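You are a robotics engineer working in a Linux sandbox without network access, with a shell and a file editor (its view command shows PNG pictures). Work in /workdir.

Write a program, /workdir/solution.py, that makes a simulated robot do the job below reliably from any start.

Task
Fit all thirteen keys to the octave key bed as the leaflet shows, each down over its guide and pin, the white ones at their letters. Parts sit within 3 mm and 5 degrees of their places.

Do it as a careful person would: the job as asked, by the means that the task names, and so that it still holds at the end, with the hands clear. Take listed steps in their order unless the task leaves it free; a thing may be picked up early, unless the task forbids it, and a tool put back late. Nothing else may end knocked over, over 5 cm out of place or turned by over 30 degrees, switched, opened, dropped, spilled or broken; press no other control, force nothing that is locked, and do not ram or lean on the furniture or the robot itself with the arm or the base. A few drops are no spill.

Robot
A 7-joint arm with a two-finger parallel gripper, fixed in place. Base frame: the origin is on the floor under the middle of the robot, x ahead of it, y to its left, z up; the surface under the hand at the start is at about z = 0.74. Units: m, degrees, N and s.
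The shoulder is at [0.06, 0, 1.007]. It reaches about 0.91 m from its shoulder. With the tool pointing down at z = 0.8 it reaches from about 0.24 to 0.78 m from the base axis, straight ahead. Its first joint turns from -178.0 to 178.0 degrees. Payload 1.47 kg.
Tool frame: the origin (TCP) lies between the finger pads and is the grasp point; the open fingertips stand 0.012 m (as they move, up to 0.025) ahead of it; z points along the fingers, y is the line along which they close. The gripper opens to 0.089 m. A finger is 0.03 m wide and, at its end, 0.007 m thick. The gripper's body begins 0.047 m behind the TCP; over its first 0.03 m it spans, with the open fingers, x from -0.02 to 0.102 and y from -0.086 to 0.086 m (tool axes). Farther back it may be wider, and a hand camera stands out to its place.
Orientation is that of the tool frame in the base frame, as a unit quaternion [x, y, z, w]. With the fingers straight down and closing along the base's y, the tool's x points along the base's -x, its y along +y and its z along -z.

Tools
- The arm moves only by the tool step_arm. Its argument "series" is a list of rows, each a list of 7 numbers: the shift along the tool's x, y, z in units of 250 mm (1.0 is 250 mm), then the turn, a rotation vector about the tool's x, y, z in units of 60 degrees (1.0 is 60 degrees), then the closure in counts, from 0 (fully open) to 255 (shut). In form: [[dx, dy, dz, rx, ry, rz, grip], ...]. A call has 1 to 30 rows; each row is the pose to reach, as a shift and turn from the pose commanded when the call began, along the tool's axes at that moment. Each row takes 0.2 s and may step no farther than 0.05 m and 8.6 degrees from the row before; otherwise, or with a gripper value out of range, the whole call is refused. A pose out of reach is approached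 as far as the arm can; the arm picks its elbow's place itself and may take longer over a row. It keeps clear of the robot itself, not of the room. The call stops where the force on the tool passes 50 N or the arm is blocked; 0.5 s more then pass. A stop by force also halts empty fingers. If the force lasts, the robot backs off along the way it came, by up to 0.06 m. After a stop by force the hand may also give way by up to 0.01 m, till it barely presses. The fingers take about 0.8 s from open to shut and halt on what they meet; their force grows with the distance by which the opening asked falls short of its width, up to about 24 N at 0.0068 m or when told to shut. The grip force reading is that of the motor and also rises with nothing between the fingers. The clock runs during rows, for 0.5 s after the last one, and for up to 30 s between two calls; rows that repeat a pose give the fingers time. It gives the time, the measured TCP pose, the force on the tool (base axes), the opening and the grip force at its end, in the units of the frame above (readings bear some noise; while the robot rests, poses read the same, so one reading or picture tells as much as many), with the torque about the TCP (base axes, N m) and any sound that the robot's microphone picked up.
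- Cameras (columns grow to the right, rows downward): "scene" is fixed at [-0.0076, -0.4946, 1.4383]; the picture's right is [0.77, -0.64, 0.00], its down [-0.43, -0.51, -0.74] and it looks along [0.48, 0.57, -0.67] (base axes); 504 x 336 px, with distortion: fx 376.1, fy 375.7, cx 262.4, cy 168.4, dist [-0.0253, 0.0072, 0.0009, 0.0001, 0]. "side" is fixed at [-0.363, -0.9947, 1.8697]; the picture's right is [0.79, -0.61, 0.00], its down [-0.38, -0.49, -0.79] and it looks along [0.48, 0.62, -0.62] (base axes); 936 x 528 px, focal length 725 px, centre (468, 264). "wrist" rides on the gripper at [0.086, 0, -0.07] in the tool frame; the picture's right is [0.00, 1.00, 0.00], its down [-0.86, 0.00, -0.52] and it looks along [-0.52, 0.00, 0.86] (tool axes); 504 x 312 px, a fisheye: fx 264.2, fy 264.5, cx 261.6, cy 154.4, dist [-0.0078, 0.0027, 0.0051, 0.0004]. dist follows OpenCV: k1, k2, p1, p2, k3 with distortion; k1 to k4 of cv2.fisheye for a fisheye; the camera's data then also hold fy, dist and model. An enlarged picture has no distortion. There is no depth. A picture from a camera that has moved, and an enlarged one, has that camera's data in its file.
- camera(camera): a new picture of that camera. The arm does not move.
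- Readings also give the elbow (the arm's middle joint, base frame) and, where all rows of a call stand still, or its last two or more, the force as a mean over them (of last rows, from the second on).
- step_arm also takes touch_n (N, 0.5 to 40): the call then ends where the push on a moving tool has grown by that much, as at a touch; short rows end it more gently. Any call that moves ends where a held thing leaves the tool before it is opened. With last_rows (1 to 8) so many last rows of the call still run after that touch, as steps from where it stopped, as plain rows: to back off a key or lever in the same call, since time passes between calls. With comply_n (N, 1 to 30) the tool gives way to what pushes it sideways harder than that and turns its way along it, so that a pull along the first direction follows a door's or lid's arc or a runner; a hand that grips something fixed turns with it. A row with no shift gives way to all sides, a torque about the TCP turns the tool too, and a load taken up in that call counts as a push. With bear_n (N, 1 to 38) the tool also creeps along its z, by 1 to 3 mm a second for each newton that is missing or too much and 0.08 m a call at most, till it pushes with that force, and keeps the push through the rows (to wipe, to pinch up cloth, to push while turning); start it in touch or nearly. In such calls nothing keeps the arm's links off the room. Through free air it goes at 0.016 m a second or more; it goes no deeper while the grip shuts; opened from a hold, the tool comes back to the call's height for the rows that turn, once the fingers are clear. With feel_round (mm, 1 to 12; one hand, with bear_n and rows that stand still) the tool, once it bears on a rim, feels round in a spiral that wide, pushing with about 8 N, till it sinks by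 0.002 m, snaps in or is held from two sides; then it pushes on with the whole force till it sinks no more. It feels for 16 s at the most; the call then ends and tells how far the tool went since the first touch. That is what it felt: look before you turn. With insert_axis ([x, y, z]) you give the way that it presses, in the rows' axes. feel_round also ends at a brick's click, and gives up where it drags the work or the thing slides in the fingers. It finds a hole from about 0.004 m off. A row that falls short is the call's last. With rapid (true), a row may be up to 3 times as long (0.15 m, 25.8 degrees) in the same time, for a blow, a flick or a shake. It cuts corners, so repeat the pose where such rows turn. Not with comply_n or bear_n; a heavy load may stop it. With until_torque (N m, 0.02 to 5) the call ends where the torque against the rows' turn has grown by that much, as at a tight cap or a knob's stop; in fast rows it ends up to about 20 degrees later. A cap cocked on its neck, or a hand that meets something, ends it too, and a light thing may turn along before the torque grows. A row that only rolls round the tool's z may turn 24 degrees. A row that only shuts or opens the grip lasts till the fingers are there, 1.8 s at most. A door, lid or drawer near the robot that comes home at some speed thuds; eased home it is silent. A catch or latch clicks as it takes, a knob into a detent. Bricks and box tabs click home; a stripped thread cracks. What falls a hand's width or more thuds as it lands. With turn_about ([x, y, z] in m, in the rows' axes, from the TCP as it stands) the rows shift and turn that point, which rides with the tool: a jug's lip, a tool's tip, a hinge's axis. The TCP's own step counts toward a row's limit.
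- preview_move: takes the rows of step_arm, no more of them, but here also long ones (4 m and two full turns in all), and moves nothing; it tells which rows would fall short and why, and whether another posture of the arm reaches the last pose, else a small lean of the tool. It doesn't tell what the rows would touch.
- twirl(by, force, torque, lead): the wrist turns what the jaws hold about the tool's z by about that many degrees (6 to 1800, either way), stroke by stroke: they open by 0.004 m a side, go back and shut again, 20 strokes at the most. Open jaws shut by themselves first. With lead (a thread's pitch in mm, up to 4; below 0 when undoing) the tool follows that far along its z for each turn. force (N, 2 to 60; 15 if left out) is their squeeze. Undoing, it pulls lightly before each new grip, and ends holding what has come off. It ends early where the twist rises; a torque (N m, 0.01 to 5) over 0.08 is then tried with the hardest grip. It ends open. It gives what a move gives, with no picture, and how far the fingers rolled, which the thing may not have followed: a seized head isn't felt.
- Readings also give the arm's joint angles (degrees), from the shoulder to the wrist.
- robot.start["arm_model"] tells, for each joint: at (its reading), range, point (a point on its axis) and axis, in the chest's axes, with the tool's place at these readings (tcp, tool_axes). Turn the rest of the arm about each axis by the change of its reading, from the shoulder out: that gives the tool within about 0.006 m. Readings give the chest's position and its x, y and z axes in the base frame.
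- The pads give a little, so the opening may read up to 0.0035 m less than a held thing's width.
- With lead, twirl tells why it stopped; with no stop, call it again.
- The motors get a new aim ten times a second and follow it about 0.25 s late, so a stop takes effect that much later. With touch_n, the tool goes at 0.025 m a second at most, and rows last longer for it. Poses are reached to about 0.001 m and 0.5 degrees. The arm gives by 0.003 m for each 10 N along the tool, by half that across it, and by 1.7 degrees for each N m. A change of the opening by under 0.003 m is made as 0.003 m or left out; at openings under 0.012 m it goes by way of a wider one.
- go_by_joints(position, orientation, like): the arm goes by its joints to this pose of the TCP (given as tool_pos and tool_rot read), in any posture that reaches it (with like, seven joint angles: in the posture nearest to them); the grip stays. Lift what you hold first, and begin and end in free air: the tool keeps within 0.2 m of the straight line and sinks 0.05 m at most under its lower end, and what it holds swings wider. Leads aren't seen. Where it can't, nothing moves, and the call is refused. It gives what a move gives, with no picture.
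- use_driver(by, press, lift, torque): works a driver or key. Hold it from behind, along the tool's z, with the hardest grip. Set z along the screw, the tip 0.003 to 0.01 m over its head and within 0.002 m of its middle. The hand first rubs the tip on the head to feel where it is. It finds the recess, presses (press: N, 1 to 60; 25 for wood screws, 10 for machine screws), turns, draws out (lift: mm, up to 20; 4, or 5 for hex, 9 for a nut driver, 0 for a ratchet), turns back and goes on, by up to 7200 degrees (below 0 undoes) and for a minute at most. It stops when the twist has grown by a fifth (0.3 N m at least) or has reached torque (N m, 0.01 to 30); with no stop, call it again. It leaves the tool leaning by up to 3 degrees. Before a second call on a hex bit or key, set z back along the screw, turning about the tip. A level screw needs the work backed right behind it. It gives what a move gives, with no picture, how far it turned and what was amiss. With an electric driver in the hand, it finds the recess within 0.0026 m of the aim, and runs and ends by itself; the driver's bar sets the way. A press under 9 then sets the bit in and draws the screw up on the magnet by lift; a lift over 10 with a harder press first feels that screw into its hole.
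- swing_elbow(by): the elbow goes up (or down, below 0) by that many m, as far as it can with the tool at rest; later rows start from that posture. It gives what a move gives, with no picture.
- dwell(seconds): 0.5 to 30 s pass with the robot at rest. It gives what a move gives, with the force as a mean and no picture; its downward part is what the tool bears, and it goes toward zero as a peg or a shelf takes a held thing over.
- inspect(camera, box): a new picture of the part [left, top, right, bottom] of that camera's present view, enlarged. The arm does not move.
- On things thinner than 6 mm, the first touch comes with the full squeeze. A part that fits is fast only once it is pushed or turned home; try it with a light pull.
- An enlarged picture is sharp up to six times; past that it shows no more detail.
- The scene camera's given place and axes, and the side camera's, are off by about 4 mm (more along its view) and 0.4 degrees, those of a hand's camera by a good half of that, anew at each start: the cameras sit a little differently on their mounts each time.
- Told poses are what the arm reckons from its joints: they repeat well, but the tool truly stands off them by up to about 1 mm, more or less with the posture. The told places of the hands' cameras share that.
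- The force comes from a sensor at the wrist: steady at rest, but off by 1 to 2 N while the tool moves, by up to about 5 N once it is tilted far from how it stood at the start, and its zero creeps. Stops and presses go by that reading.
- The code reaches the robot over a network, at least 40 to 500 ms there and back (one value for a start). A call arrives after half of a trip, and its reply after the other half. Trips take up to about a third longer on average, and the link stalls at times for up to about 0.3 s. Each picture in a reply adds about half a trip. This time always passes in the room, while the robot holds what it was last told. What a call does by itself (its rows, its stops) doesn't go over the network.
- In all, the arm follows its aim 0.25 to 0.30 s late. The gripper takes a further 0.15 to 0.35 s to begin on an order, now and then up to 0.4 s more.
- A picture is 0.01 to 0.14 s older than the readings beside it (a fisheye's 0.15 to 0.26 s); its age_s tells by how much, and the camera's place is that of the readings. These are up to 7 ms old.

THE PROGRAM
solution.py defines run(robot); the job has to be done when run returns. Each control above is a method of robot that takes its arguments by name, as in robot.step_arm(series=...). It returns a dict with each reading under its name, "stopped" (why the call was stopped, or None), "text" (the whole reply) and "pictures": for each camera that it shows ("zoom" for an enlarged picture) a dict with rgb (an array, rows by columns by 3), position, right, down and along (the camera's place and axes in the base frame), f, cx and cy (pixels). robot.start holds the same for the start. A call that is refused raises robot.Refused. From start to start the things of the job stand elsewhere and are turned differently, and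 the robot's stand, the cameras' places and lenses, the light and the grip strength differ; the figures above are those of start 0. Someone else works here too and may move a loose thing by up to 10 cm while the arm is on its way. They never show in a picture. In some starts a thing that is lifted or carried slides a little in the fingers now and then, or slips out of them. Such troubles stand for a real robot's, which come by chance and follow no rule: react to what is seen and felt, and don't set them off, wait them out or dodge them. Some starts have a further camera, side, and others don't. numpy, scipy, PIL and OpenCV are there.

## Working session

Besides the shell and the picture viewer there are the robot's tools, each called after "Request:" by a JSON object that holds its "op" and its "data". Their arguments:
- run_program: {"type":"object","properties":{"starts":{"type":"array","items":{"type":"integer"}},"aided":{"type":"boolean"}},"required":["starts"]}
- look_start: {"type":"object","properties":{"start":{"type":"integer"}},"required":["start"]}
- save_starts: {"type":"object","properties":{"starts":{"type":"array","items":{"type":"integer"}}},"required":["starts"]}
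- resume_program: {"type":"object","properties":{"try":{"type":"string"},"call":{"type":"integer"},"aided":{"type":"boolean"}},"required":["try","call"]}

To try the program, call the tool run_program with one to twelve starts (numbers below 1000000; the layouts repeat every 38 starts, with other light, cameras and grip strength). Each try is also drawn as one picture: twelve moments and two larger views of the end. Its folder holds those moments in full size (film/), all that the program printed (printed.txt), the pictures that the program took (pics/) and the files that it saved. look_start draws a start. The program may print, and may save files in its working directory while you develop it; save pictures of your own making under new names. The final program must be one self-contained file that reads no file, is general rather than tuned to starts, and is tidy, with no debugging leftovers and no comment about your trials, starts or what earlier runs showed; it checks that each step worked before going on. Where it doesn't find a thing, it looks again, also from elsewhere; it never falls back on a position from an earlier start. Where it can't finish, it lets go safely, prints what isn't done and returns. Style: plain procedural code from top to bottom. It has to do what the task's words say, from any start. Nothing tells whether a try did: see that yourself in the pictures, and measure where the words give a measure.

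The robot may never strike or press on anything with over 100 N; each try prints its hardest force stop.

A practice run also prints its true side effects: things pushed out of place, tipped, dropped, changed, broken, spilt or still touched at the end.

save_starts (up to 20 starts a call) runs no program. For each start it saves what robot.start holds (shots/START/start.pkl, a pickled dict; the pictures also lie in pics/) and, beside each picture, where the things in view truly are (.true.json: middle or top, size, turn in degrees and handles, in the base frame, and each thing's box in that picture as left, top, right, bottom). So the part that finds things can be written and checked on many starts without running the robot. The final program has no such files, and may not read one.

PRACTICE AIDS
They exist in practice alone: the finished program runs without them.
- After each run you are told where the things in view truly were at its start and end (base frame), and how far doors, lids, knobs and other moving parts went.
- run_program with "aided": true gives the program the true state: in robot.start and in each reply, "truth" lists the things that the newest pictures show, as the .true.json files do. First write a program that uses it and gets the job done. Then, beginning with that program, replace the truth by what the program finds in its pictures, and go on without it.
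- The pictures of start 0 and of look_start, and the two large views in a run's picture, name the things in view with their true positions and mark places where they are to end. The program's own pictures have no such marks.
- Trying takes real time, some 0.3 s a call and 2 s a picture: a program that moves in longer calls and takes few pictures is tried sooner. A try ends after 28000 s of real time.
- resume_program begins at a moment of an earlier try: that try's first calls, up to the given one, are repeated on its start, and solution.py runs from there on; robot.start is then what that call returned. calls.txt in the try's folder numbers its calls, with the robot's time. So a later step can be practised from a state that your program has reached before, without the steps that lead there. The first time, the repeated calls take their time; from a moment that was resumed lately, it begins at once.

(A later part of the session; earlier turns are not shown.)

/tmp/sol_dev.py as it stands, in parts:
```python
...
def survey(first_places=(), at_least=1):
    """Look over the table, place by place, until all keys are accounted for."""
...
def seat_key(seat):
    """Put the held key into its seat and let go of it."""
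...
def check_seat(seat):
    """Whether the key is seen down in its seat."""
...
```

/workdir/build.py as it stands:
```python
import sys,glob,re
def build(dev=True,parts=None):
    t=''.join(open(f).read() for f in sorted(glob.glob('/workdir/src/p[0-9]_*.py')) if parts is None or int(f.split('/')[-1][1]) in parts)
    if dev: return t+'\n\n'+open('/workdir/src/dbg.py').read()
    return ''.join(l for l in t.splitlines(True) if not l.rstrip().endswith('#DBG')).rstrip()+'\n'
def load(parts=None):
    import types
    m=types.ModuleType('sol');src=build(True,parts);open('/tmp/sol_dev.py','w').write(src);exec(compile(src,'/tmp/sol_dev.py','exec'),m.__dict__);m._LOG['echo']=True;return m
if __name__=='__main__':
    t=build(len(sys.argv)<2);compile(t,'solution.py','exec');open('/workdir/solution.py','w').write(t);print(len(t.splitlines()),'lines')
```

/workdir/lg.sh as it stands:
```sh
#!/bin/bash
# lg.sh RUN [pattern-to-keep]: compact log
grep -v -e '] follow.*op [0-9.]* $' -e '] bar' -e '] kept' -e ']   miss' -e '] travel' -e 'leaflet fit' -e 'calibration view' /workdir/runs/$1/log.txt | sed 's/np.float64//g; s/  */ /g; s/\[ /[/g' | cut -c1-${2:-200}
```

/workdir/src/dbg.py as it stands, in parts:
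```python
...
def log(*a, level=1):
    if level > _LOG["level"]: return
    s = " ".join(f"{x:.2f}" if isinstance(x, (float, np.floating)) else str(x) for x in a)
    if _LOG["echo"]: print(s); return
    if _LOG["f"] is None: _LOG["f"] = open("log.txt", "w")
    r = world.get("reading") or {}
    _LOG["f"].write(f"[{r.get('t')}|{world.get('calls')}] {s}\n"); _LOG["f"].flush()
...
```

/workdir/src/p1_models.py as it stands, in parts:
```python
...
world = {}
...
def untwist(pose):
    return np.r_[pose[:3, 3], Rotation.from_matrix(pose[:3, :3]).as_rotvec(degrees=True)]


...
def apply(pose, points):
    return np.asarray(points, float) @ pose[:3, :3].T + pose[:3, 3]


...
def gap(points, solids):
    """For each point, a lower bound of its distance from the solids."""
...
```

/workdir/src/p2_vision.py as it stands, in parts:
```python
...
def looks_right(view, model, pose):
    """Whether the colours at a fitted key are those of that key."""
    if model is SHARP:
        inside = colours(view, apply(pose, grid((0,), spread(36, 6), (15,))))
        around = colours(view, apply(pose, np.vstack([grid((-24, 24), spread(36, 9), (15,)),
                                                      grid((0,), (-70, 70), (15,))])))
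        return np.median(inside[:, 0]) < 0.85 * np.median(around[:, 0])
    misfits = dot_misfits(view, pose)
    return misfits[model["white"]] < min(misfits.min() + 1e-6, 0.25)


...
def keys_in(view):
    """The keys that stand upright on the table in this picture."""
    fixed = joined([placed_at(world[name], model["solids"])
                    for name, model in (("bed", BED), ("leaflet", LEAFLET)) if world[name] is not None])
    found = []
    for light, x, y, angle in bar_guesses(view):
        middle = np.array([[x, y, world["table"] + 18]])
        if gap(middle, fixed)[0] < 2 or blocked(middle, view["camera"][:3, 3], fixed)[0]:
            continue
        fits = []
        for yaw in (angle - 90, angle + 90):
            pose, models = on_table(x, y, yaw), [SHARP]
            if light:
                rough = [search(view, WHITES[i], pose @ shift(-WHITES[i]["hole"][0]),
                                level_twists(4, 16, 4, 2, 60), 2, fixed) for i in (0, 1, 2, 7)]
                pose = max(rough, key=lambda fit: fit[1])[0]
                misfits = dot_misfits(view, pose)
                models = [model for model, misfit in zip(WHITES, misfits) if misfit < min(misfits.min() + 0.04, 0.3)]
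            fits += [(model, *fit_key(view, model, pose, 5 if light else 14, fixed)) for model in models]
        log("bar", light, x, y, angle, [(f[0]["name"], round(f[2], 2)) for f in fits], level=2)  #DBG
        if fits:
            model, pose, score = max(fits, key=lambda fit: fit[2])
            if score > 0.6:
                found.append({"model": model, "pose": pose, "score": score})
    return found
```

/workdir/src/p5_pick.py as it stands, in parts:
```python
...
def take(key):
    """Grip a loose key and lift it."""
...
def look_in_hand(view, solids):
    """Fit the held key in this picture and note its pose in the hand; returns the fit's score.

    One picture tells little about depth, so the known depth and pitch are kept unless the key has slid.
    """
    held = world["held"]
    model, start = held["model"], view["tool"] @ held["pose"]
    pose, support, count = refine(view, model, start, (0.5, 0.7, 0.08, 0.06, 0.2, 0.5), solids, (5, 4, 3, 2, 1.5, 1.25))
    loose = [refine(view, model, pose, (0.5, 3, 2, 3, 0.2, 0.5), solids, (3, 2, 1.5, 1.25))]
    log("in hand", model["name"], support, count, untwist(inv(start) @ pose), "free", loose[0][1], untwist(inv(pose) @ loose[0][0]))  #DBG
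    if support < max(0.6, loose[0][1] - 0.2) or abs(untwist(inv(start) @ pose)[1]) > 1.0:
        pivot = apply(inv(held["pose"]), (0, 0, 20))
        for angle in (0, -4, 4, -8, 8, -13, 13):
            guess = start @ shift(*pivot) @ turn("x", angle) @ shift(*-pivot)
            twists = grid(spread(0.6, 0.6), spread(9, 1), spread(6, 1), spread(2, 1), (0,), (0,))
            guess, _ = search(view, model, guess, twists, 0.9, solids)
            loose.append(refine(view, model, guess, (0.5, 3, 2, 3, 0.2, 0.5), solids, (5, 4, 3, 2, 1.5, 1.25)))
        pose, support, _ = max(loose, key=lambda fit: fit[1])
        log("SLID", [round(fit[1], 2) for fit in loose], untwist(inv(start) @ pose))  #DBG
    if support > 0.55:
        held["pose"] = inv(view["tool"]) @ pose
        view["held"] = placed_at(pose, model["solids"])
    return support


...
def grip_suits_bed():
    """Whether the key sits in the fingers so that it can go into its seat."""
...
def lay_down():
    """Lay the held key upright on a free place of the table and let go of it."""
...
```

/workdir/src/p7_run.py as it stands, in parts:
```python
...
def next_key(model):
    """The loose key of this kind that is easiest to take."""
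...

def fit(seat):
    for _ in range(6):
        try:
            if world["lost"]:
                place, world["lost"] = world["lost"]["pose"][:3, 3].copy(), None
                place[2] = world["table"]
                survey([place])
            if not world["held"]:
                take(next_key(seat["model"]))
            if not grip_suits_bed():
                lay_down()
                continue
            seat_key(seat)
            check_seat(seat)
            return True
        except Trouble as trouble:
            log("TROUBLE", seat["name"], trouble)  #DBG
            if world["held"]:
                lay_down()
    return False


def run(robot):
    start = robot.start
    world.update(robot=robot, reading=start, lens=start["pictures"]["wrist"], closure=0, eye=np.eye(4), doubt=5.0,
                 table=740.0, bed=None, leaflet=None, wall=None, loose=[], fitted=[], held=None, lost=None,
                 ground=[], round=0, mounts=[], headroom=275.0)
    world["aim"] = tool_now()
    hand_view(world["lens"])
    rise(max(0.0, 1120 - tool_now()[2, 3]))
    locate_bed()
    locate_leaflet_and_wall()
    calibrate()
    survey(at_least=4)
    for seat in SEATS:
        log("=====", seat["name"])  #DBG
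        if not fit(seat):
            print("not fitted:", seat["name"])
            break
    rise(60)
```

```bash
cd /workdir && python3 - <<'E'
p='/workdir/src/p7_run.py';t=open(p).read()
a=t.index('def fit(seat)');b=t.index('def run(robot)')
t=t[:a]+'''def fit(seat):
    for _ in range(6):
        try:
            if world["held"]:
                lay_down()
            if world["lost"]:
                place, world["lost"] = world["lost"]["pose"][:3, 3].copy(), None
                place[2] = world["table"]
                survey([place])
            take(next_key(seat["model"]))
            if grip_suits_bed():
                seat_key(seat)
                check_seat(seat)
                return True
        except Trouble as trouble:
            log("TROUBLE", seat["name"], trouble)  #DBG
    return False


'''+t[b:]
open(p,'w').write(t)
p='/workdir/src/p2_vision.py';t=open(p).read()
t=t.replace('''        return np.median(inside[:, 0]) < 0.85 * np.median(around[:, 0])
''','''        (red, _, blue), (wood_red, _, wood_blue) = np.median(inside, 0) + 5, np.median(around, 0) + 5
        return red < 0.85 * wood_red or (red < 1.25 * wood_red and red / blue < 0.8 * wood_red / wood_blue)
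''')
t=t.replace('''            if score > 0.6:
                found''','''            if score > 0.6 and gap(apply(pose, model["skin"]), fixed).min() > -1.5:
                found''')
open(p,'w').write(t)
p='/workdir/src/p5_pick.py';t=open(p).read()
t=t.replace("        pose, support, _ = max(loose, key=lambda fit: fit[1])\n","        pose, support, _ = max(loose, key=lambda fit: fit[1] - 0.004 * norm(untwist(inv(start) @ fit[0])))\n")
open(p,'w').write(t)
E
python3 build.py
```

```text
1474 lines
```

Request:
{"op": "run_program", "data": {"starts": [5]}}

```text
start 5: the program ran to its end; ended at 557 s after 335 calls; force stops 0; side effects: none; picture: runs/012_start5/film.png
truly, at the start (base frame, m): octave key bed middle [0.498, 0.022, 0.762], turned -88.0 degrees; low c note key middle [0.308, -0.1, 0.75], turned 180.0 degrees; d note key middle [0.322, 0.071, 0.75], turned -173.0 degrees; e note key middle [0.557, -0.132, 0.75], turned -100.0 degrees; f note key middle [0.371, -0.246, 0.75], turned -95.0 degrees; g note key middle [0.491, 0.213, 0.75], turned -91.0 degrees; a note key middle [0.565, -0.236, 0.75], turned -83.0 degrees; b note key middle [0.428, 0.342, 0.75], turned -92.0 degrees; high c note key middle [0.637, 0.305, 0.75], turned -86.0 degrees; sharp key middle [0.549, 0.26, 0.755], turned -95.0 degrees; sharp key middle [0.345, 0.277, 0.755], turned 127.0 degrees; sharp key middle [0.578, -0.189, 0.755], turned -95.0 degrees; sharp key middle [0.64, -0.306, 0.755], turned -116.0 degrees; sharp key middle [0.359, -0.201, 0.755], turned -90.0 degrees; key module leaflet middle [0.812, 0.014, 0.873], turned -81.0 degrees
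truly, at the end (base frame, m): octave key bed middle [0.498, 0.022, 0.762], turned -88.0 degrees; low c note key middle [0.481, 0.104, 0.77], turned -88.0 degrees; d note key middle [0.481, 0.08, 0.77], turned -88.0 degrees; e note key middle [0.483, 0.057, 0.77], turned -88.0 degrees; f note key middle [0.483, 0.033, 0.77], turned -88.0 degrees; g note key middle [0.484, 0.01, 0.77], turned -88.0 degrees; a note key middle [0.485, -0.014, 0.77], turned -88.0 degrees; b note key middle [0.486, -0.037, 0.77], turned -88.0 degrees; high c note key middle [0.487, -0.061, 0.77], turned -88.0 degrees; sharp key middle [0.506, 0.096, 0.775], turned -88.0 degrees; sharp key middle [0.51, -0.001, 0.775], turned -88.0 degrees; sharp key middle [0.511, -0.028, 0.775], turned -88.0 degrees; sharp key middle [0.509, 0.026, 0.775], turned -88.0 degrees; sharp key middle [0.507, 0.068, 0.775], turned -88.0 degrees; key module leaflet middle [0.812, 0.014, 0.873], turned -81.0 degrees
truly, parts that move: notebook cover turns from 0 (shut) to 178 (open) degrees: -0 at the start, -0 to -0 on the way, -0 at the end
```

```bash
cd /workdir; cp solution.py tmp/first_ok.py; ./lg.sh 012_start5 175 | grep -v -e 'follow' -e 'TEXT' | awk '/===== D sharp/{p=1} /===== F sharp/{p=0} /===== D$/{p=1} /===== F$/{p=0} p' ; ./lg.sh 012_start5 175 | grep -e seated -e TROUBLE -e SLID -e 'in hand' -e TOUCH | cut -d' ' -f2-
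```

```text
[94.5|50] ===== D sharp
[94.5|50] grip sharp 0.00 [-0. -18. 38.17 127.28 127.28 0. ] 21.50
[98.2|52] confirm sharp [0.83, 0.63] [0.03 0.7 -0.2 0.02 -0.02 0.38]
[105.0|55] gripped 11.50 11.50 27.90 [0.63 0.65 0.25 0.05 0.33 -0.18]
[111.1|59] in hand sharp 0.80 93 [0.35 -0.78 -0.01 -0. 0.04 0.12] free 0.84 [-0.15 -0.17 -1.19 0.45 -0.01 -0.18]
[111.1|59] bed from here 0.96 139 [-0.08 -0.51 -0.18 0.03 0.03 0.11] aim [0.56 0.14 0.25 0.02 -0.07 -0.1 ]
[114.9|61] key 47.00 [0. 0.] 0.00 is [-0.21 -0.14 46.44 -0.01 -0.14 46.66] W [-0.18 -0.12 0.08 0.04 -0.03 -0. ] 
[116.5|62] key 42.70 [0. 0.] 0.00 is [-0.11 -0.04 42.84 0.09 -0.04 43.06] W [0.08 -0.09 -0.09 -0.02 0.02 0.01] 
[118.0|63] key 41.00 [0. 0.] 0.00 is [-0.01 -0.14 40.54 0.19 -0.14 40.76] W [0.04 -0.18 -0.04 0.02 0.02 0.01] 
[120.0|64] key 31.80 [0.01 -0.04] 0.00 is [-0.4 0.08 31.74 -0.2 0.08 31.96] W [0.06 -0.09 -0.03 -0.02 -0.01 0.01] 
[122.3|65] key 20.50 [0.02 -0.05] 0.00 is [-0.3 0.09 20.24 -0.1 0.09 20.46] W [0.07 -0. -0.01 0. 0.01 0. ] 
[122.3|66] in hand sharp 0.85 92 [-0.27 -0.02 -0.01 -0. -0.04 -0.36] free 0.86 [-0.07 -0.61 -0.16 -0.8 0.01 -0.1 ]
[122.3|66] bed from here 0.73 49 [-0.17 -0.77 -0.33 0.01 0. 0.11] aim [0.53 -0.24 0.38 0.02 -0.11 -0.13]
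[122.3|66] before letting go [-0.27 0.63 20.19 -0.63 0.63 20.33]
[126.2|69] seated D sharp 0.83 110 [-0.78 -0.73 -1.42 -0.32 -0.11 -0.16]
[303.7|176] ===== D
[303.7|176] grip D 0.00 [-0. -48. 36.9 127.28 127.28 0. ] 32.60
[307.8|178] confirm D [0.99] [0.37 -0.34 0.14 -0.01 0. 0.01]
[314.8|181] gripped 22.80 22.60 27.70 [0.42 0.21 0.14 -0.23 -0.08 0.15]
[321.6|185] in hand D 0.97 70 [0.12 -0.08 0.01 -0.02 -0.01 0.05] free 0.96 [0. 0.12 -0.01 -0.21 -0.01 0. ]
[321.6|185] bed from here 0.98 84 [0.09 -0.12 -0.19 0.02 -0. 0.02] aim [-0.18 -0.08 -0.03 -0.03 0.03 0.11]
[325.3|187] key 47.00 [0. 0.] 0.60 is [-0.99 -0.16 46.55 0.18 -0.15 46.86] W [-0.13 -0.41 -0.13 0.05 -0. 0.01] 
[326.7|188] key 47.00 [0. 0.] 0.60 is [-0.99 0.02 46.98 0.18 0.02 47.02] W [-0.1 -0.43 -0.09 0.05 -0.01 0.01] 
[328.1|189] key 47.00 [0. 0.] 0.60 is [0.33 0.37 46.98 1.5 0.37 47.02] W [-0.16 -0.52 -0.02 0.05 -0.02 0.01] 
[329.5|190] key 47.00 [0. 0.] 0.60 is [-1.09 -0.18 46.68 0.08 -0.18 46.72] W [-0.11 -0.37 -0.06 0.04 0.02 0.01] 
[331.0|191] key 42.70 [0. 0.] 0.60 is [-0.76 0.05 43.85 0.14 0.05 44.16] W [0.5 -0.05 -0.24 -0. -0.04 -0.05] TOUCH
[332.6|192] key 41.00 [0. 0.] 0.60 is [-0.65 0.22 41.18 0.25 0.22 41.22] W [0.26 -0.01 -0.06 0.01 -0.04 -0.03] 
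[334.3|193] key 36.10 [0.05 -0. ] 0.60 is [-0.66 0.23 36.38 0.24 0.23 36.42] W [0.1 -0.1 0.03 0.01 -0.05 -0.01] 
[335.7|194] key 36.10 [0.07 -0.02] 0 is [-0.88 0.22 36.48 0.28 0.23 36.52] W [0.12 -0.07 0.09 0.01 -0.02 -0.01] 
[337.3|195] key 31.80 [0.07 -0.02] 0 is [-0.99 0.03 31.88 0.18 0.04 31.92] W [0.03 -0.18 -0.05 -0. -0.02 -0. ] 
[338.8|196] key 29.50 [0.08 -0.06] 0 is [-0.99 0.24 29.98 0.18 0.24 30.02] W [-0.01 -0.08 -0.13 0.02 -0.03 -0. ] 
[338.8|197] in hand D 1.00 63 [0.1 0. 0.01 -0.01 0.03 -0.14] free 1.00 [-0.01 0.11 0.09 -0.06 0.03 0.01]
[338.8|197] bed from here 0.96 68 [-0.07 -0.25 -0.32 0.02 -0. 0.01] aim [0.51 -0.13 -0.4 -0.03 -0.03 -0.44]
[338.8|197] before letting go [-0.5 0.55 29.97 0.16 0.56 30.06]
[342.8|200] seated D 0.97 91 [0.25 -0.89 0.36 -0. -0.14 -0.13]
[342.8|200] ===== E
[342.8|200] grip E 0.00 [-0. -48. 36.9 127.28 127.28 0. ] 32.60
[345.7|202] confirm E [1.0] [0.31 -0.73 -0.21 -0.02 -0. 0.02]
[352.6|205] gripped 22.80 22.60 27.50 [-0.38 -0.08 -0.2 -0.13 0.02 0.21]
[358.3|209] in hand E 0.92 66 [0.17 -0.18 0.03 -0. -0.01 0.01] free 0.91 [-0.02 0.48 0.67 0.31 -0. 0.02]
[358.3|209] bed from here 1.00 93 [-0.02 -0.07 -0.15 0.01 0.01 0.02] aim [0.4 -0.34 0.12 0.24 -0.07 0.04]
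[361.9|211] key 47.00 [0. 0.] 0.60 is [-0.28 -0.37 47.18 1.06 -0.4 47.02] W [-0.04 -0.71 -0.14 0.07 -0. 0.01] 
[363.4|212] key 42.70 [0. 0.] 0.60 is [-0.15 -0.41 42.93 0.92 -0.44 43.3 ] W [-0.03 -0.99 -0.26 -0.07 -0.01 -0.01] TOUCH
[364.9|213] key 41.00 [0. 0.] 0.60 is [0.05 -0.47 42.58 1.12 -0.5 42.42] W [-0.06 -1.2 0.37 -0. -0.01 -0. ] 
[366.5|214] key 36.10 [-0.01 -0.24] 0.60 is [0.12 -0.47 37.08 1.45 -0.5 36.92] W [0.03 -0.28 0.07 -0.04 0.02 0.01] 
[367.9|215] key 36.10 [-0.01 -0.3 ] 0 is [-0.66 -0.71 36.86 0.41 -0.74 36.96] W [0.36 -1.01 0.04 -0.07 -0.02 -0.04] 
[369.6|216] key 31.80 [-0.01 -0.3 ] 0 is [-0.46 -0.54 32.58 0.61 -0.57 32.42] W [0.32 -0.38 0.29 0.01 0.02 -0.03] 
[371.2|217] key 29.00 [0.06 -0.37] 0 is [-0.67 -0.8 29.86 0.4 -0.83 29.96] W [0.06 0.03 0.16 0.01 -0. -0.03] 
[371.2|218] in hand E 0.86 59 [0.08 0.07 0.02 -0.02 -0.03 -0.1 ] free 0.97 [-0.02 0.79 0.41 -0.37 0. 0. ]
[371.2|218] bed from here 1.00 67 [-0.08 -0.07 -0.3 0. 0.02 0.1 ] aim [-0.03 0.06 -0.93 -0.47 0. -0.42]
[371.2|218] before letting go [-0.1 -0.25 30.13 0.42 -0.27 30.12]
[375.4|221] seated E 1.00 98 [0. -0.25 0.18 -0.03 0.59 0.18]
in hand sharp 0.84 92 [0.02 -0.31 -0.01 -0. -0.02 -0.28] free 0.85 [-0. -0.17 -1.31 0.54 -0.05 -0. ]
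in hand sharp 0.85 86 [-0.02 -0.07 -0.02 -0.01 -0.05 -0.09] free 0.85 [-0.01 -0.49 -0.46 -0.49 -0.03 -0.03]
seated C sharp 0.86 110 [-0.43 -0.71 -1.24 -0.29 -0.39 0. ]
in hand sharp 0.80 93 [0.35 -0.78 -0.01 -0. 0.04 0.12] free 0.84 [-0.15 -0.17 -1.19 0.45 -0.01 -0.18]
in hand sharp 0.85 92 [-0.27 -0.02 -0.01 -0. -0.04 -0.36] free 0.86 [-0.07 -0.61 -0.16 -0.8 0.01 -0.1 ]
seated D sharp 0.83 110 [-0.78 -0.73 -1.42 -0.32 -0.11 -0.16]
in hand sharp 0.80 92 [0.31 -0.06 -0.01 -0.01 0.02 0.15] free 0.80 [-0.05 -0.18 -1.35 0.5 0.01 -0.05]
key 42.70 [0. 0.] 0.00 is [-0.19 0.22 44.2 -0.12 0.22 44.49] W [0.05 -0.59 0.59 0.01 0.03 0. ] TOUCH
key 41.00 [0. 0.] 0.00 is [-0.19 0.12 44.1 -0.12 0.12 44.39] W [-0.05 -0.49 0.89 0.03 0.03 0. ] TOUCH
key 31.80 [-0.01 -0.1 ] 0.00 is [-0.2 -0.08 43.8 -0.13 -0.08 44.09] W [0.16 -0.3 0.49 -0.02 0.05 0. ] TOUCH
key 41.00 [0.02 -0.16] 0.80 is [-0.1 0.01 43.8 -0.02 0.01 44.09] W [-0.04 -0.29 0.69 -0.02 -0.01 -0.01] TOUCH
key 31.80 [0.02 -0.16] 0.80 is [-0.27 0. 43.5 0.48 0.01 43.79] W [-0.04 -0.39 0.39 -0.01 0.04 0. ] TOUCH
key 41.00 [0.01 -0.24] -0.80 is [-0.15 0.08 43.62 0.43 0.08 43.74] W [0.05 -0.49 0.39 -0.01 0.04 0. ] TOUCH
key 31.80 [0.01 -0.24] -0.80 is [-0.21 0.19 43.62 0.03 0.19 43.74] W [-0.04 -0.29 0.69 -0.02 0.03 0. ] TOUCH
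key 41.00 [0.01 -0.29] 1.50 is [-0.11 0.09 43.52 0.13 0.09 43.64] W [0.15 -0.5 0.69 -0.01 0.01 -0.01] TOUCH
key 31.80 [0.01 -0.29] 1.50 is [-0.25 0.26 43.64 0.33 0.26 43.59] W [0.16 -0.4 0.69 -0.01 0.04 0. ] TOUCH
key 41.00 [0.04 -0.37] -1.50 is [-0.53 0.07 43.54 0.05 0.07 43.49] W [-0.35 -0.68 0.29 -0.02 0.02 0.01] TOUCH
key 31.80 [0.04 -0.37] -1.50 is [-0.29 0.27 43.74 -0.04 0.27 43.69] W [0.05 -0.49 0.79 0.02 0.03 0. ] TOUCH
in hand sharp 0.76 93 [-0.19 -0.37 0. 0.01 -0.02 -0.39] free 0.81 [0.04 0.35 -1.13 1.16 0. 0.04]
in hand sharp 0.81 94 [-0.11 -0.06 0. 0. -0.01 -0.12] free 0.86 [0.01 0.46 -0.9 1.16 -0.02 -0.01]
seated F sharp 0.81 110 [-0.23 -0.62 -1.45 -0.38 0.01 0.42]
in hand sharp 0.84 94 [0.24 0.37 -0.01 -0. 0.01 -0.09] free 0.80 [0.06 -0.12 -1.27 0.54 0.02 0.09]
key 42.70 [0. 0.] 0.00 is [-0.42 0.04 43.54 -0.52 0.04 43.64] W [0.36 -0.69 0.67 0. 0. -0.02] TOUCH
key 41.00 [0. 0.] 0.00 is [-0.84 0.23 43.66 -0.77 0.23 43.59] W [0.06 -0.58 1.07 0.04 0.03 0. ] TOUCH
key 31.80 [0.01 -0.12] 0.00 is [-0.35 -0.26 43.24 -0.29 -0.26 43.34] W [-0.23 -0.37 0.27 0.03 -0.01 -0. ] TOUCH
key 41.00 [-0.03 -0.19] 0.80 is [0.21 -0.25 43.2 -0.24 -0.24 42.79] W [-0.24 -0.47 0.47 0.01 -0. 0.01] TOUCH
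key 31.80 [-0.03 -0.19] 0.80 is [-0.29 -0.07 43.32 0.11 -0.07 42.74] W [0.06 -0.58 0.87 0.05 -0. -0.01] TOUCH
key 41.00 [-0.02 -0.31] -0.80 is [0.09 -0.07 43.32 -0.18 -0.07 42.74] W [-0.23 -0.37 0.67 0.02 0.01 0.01] TOUCH
key 31.80 [-0.02 -0.31] -0.80 is [-0.12 -0.26 42.72 -0.39 -0.26 42.14] W [-0.14 -0.58 0.87 0.04 -0.02 -0. ] TOUCH
key 41.00 [-0.05 -0.42] 1.50 is [-0.23 -0.5 42.44 0.35 -0.5 41.69] W [-0.03 -0.38 0.07 0.02 -0. 0. ] TOUCH
in hand sharp 0.83 92 [-0.23 -0.48 0.01 0.01 -0.02 -0.32] free 0.88 [0.01 0.59 -0.74 1.27 -0.02 -0.01]
seated G sharp 0.85 110 [-0.39 -0.76 -1.21 -0.34 0.01 0.13]
in hand sharp 0.84 92 [0.23 -0.07 -0.01 -0.01 0.01 -0.08] free 0.81 [-0.03 -0.22 -1.6 0.59 0. -0.04]
in hand sharp 0.86 91 [-0.2 0.01 -0.01 -0. -0.01 -0.28] free 0.85 [-0.03 -0.16 -1.08 0.4 -0.01 -0.03]
seated A sharp 0.78 110 [-0.39 -0.57 -1.22 -0.26 0.72 -0.19]
in hand low C 0.97 64 [0.26 0.08 0. 0. 0.03 -0.11] free 0.97 [0.01 0.12 0.26 0.19 0. -0. ]
key 42.70 [0. 0.] 0.00 is [0.29 -0.05 43.86 0.06 -0.06 43.36] W [0.1 -0.43 -0.12 -0.04 0.02 -0.02] TOUCH
key 31.80 [0.01 -0.03] 0.00 is [0.62 0.32 32.9 0.39 0.32 32.12] W [-0.1 -2.27 0.42 -0.02 0.05 0.02] TOUCH
in hand low C 1.00 59 [-0.04 0.1 0.01 -0.02 0.03 0.01] free 1.00 [-0. 0.13 0.05 -0.11 0.01 -0. ]
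seated low C 1.00 98 [-0.27 -0.25 1.46 0.4 -0.48 0.19]
in hand D 0.97 70 [0.12 -0.08 0.01 -0.02 -0.01 0.05] free 0.96 [0. 0.12 -0.01 -0.21 -0.01 0. ]
key 42.70 [0. 0.] 0.60 is [-0.76 0.05 43.85 0.14 0.05 44.16] W [0.5 -0.05 -0.24 -0. -0.04 -0.05] TOUCH
in hand D 1.00 63 [0.1 0. 0.01 -0.01 0.03 -0.14] free 1.00 [-0.01 0.11 0.09 -0.06 0.03 0.01]
seated D 0.97 91 [0.25 -0.89 0.36 -0. -0.14 -0.13]
in hand E 0.92 66 [0.17 -0.18 0.03 -0. -0.01 0.01] free 0.91 [-0.02 0.48 0.67 0.31 -0. 0.02]
key 42.70 [0. 0.] 0.60 is [-0.15 -0.41 42.93 0.92 -0.44 43.3 ] W [-0.03 -0.99 -0.26 -0.07 -0.01 -0.01] TOUCH
in hand E 0.86 59 [0.08 0.07 0.02 -0.02 -0.03 -0.1 ] free 0.97 [-0.02 0.79 0.41 -0.37 0. 0. ]
seated E 1.00 98 [0. -0.25 0.18 -0.03 0.59 0.18]
in hand F 0.95 79 [0.27 -0.23 -0.01 0.01 -0.21 0. ] free 0.98 [0.04 -0.15 0.13 0.36 -0.17 0.02]
in hand F 0.99 73 [0.02 0.09 -0.01 -0.01 -0.05 -0.02] free 0.99 [-0. -0.81 -1.22 -0.74 -0.13 0.04]
seated F 1.00 85 [0.26 -0.88 -0.51 -0.15 -0.18 0.14]
in hand G 0.94 71 [0.43 0.03 0.01 -0.01 -0.01 -0.32] free 0.93 [0.02 0.19 0.17 -0.03 -0.04 -0.01]
in hand G 0.98 63 [-0.05 0.01 0.01 -0.01 -0. 0.06] free 0.98 [0. 0.1 0.09 -0.03 0. 0.01]
seated G 0.98 90 [-0.06 -0.16 0.7 0. 0.18 0.21]
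in hand A 1.00 69 [0.24 -0.22 0. 0. -0. -0.1 ] free 1.00 [0.01 -0.01 0.2 0.24 -0.02 -0.01]
key 42.70 [0. 0.] 0.60 is [-0.01 0.14 43.62 0.52 0.13 44.25] W [0.09 -0.68 -0.08 -0.03 0.02 0. ] TOUCH
in hand A 1.00 62 [0.02 0.05 0.01 -0.01 0.01 -0.04] free 1.00 [-0.01 0.02 -0.02 -0.08 0.02 -0.01]
seated A 0.99 89 [0.04 -0.07 0.64 0.16 -0.15 -0.06]
in hand B 0.99 68 [0.17 -0.45 0.02 0. 0.02 0. ] free 1.00 [-0.02 0.13 0.35 0.28 0.02 0.01]
key 42.70 [0. 0.] 0.60 is [-0.38 0.39 44.5 0.24 0.37 44.08] W [-0.06 0.2 0.45 0.05 -0. -0.01] TOUCH
key 41.00 [0. 0.] 0.60 is [-0.28 -0.27 43.45 0.34 -0.29 43.56] W [0.08 -1.5 -0.05 -0.03 0.02 -0.02] TOUCH
key 36.10 [0.02 -0.3 ] 0.60 is [-0.19 0.25 44.33 0.43 0.23 43.64] W [-0.08 -0.2 0.05 0.04 -0. -0.01] TOUCH
key 41.00 [-0. -0.34] 1.40 is [-0.11 -0.3 43.28 0.52 -0.32 43.12] W [-0.02 -1.3 0.25 0.04 -0. -0.01] TOUCH
key 36.10 [-0. -0.34] 1.40 is [-0.46 -0.42 36.22 0.69 -0.46 36.6 ] W [1.17 -1.69 -0.04 0.01 0.02 -0.02] TOUCH
in hand B 1.00 62 [0.12 0.1 0.01 -0.02 0. -0.15] free 0.97 [0.01 0.08 -0.21 -0.46 0.01 -0.02]
seated B 0.99 85 [-0.24 -0.67 -0.71 -0.42 -0.14 -0.09]
in hand high C 0.95 58 [0.1 -0.87 0.01 -0.01 0.01 0.08] free 0.95 [0. -0.07 -0.1 -0.07 0. -0. ]
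key 42.70 [0. 0.] 0.60 is [-0.1 0.01 42.97 0.96 0.02 43.71] W [0.07 -1.22 1.65 -0.08 0. -0.02] TOUCH
in hand high C 1.00 57 [0.12 -0.03 -0.02 -0.01 0.01 -0.17] free 1.00 [0. -0.08 -0.2 -0.17 0. 0. ]
seated high C 1.00 80 [0.16 -0.32 0.06 0.14 -0.03 0.25]
```

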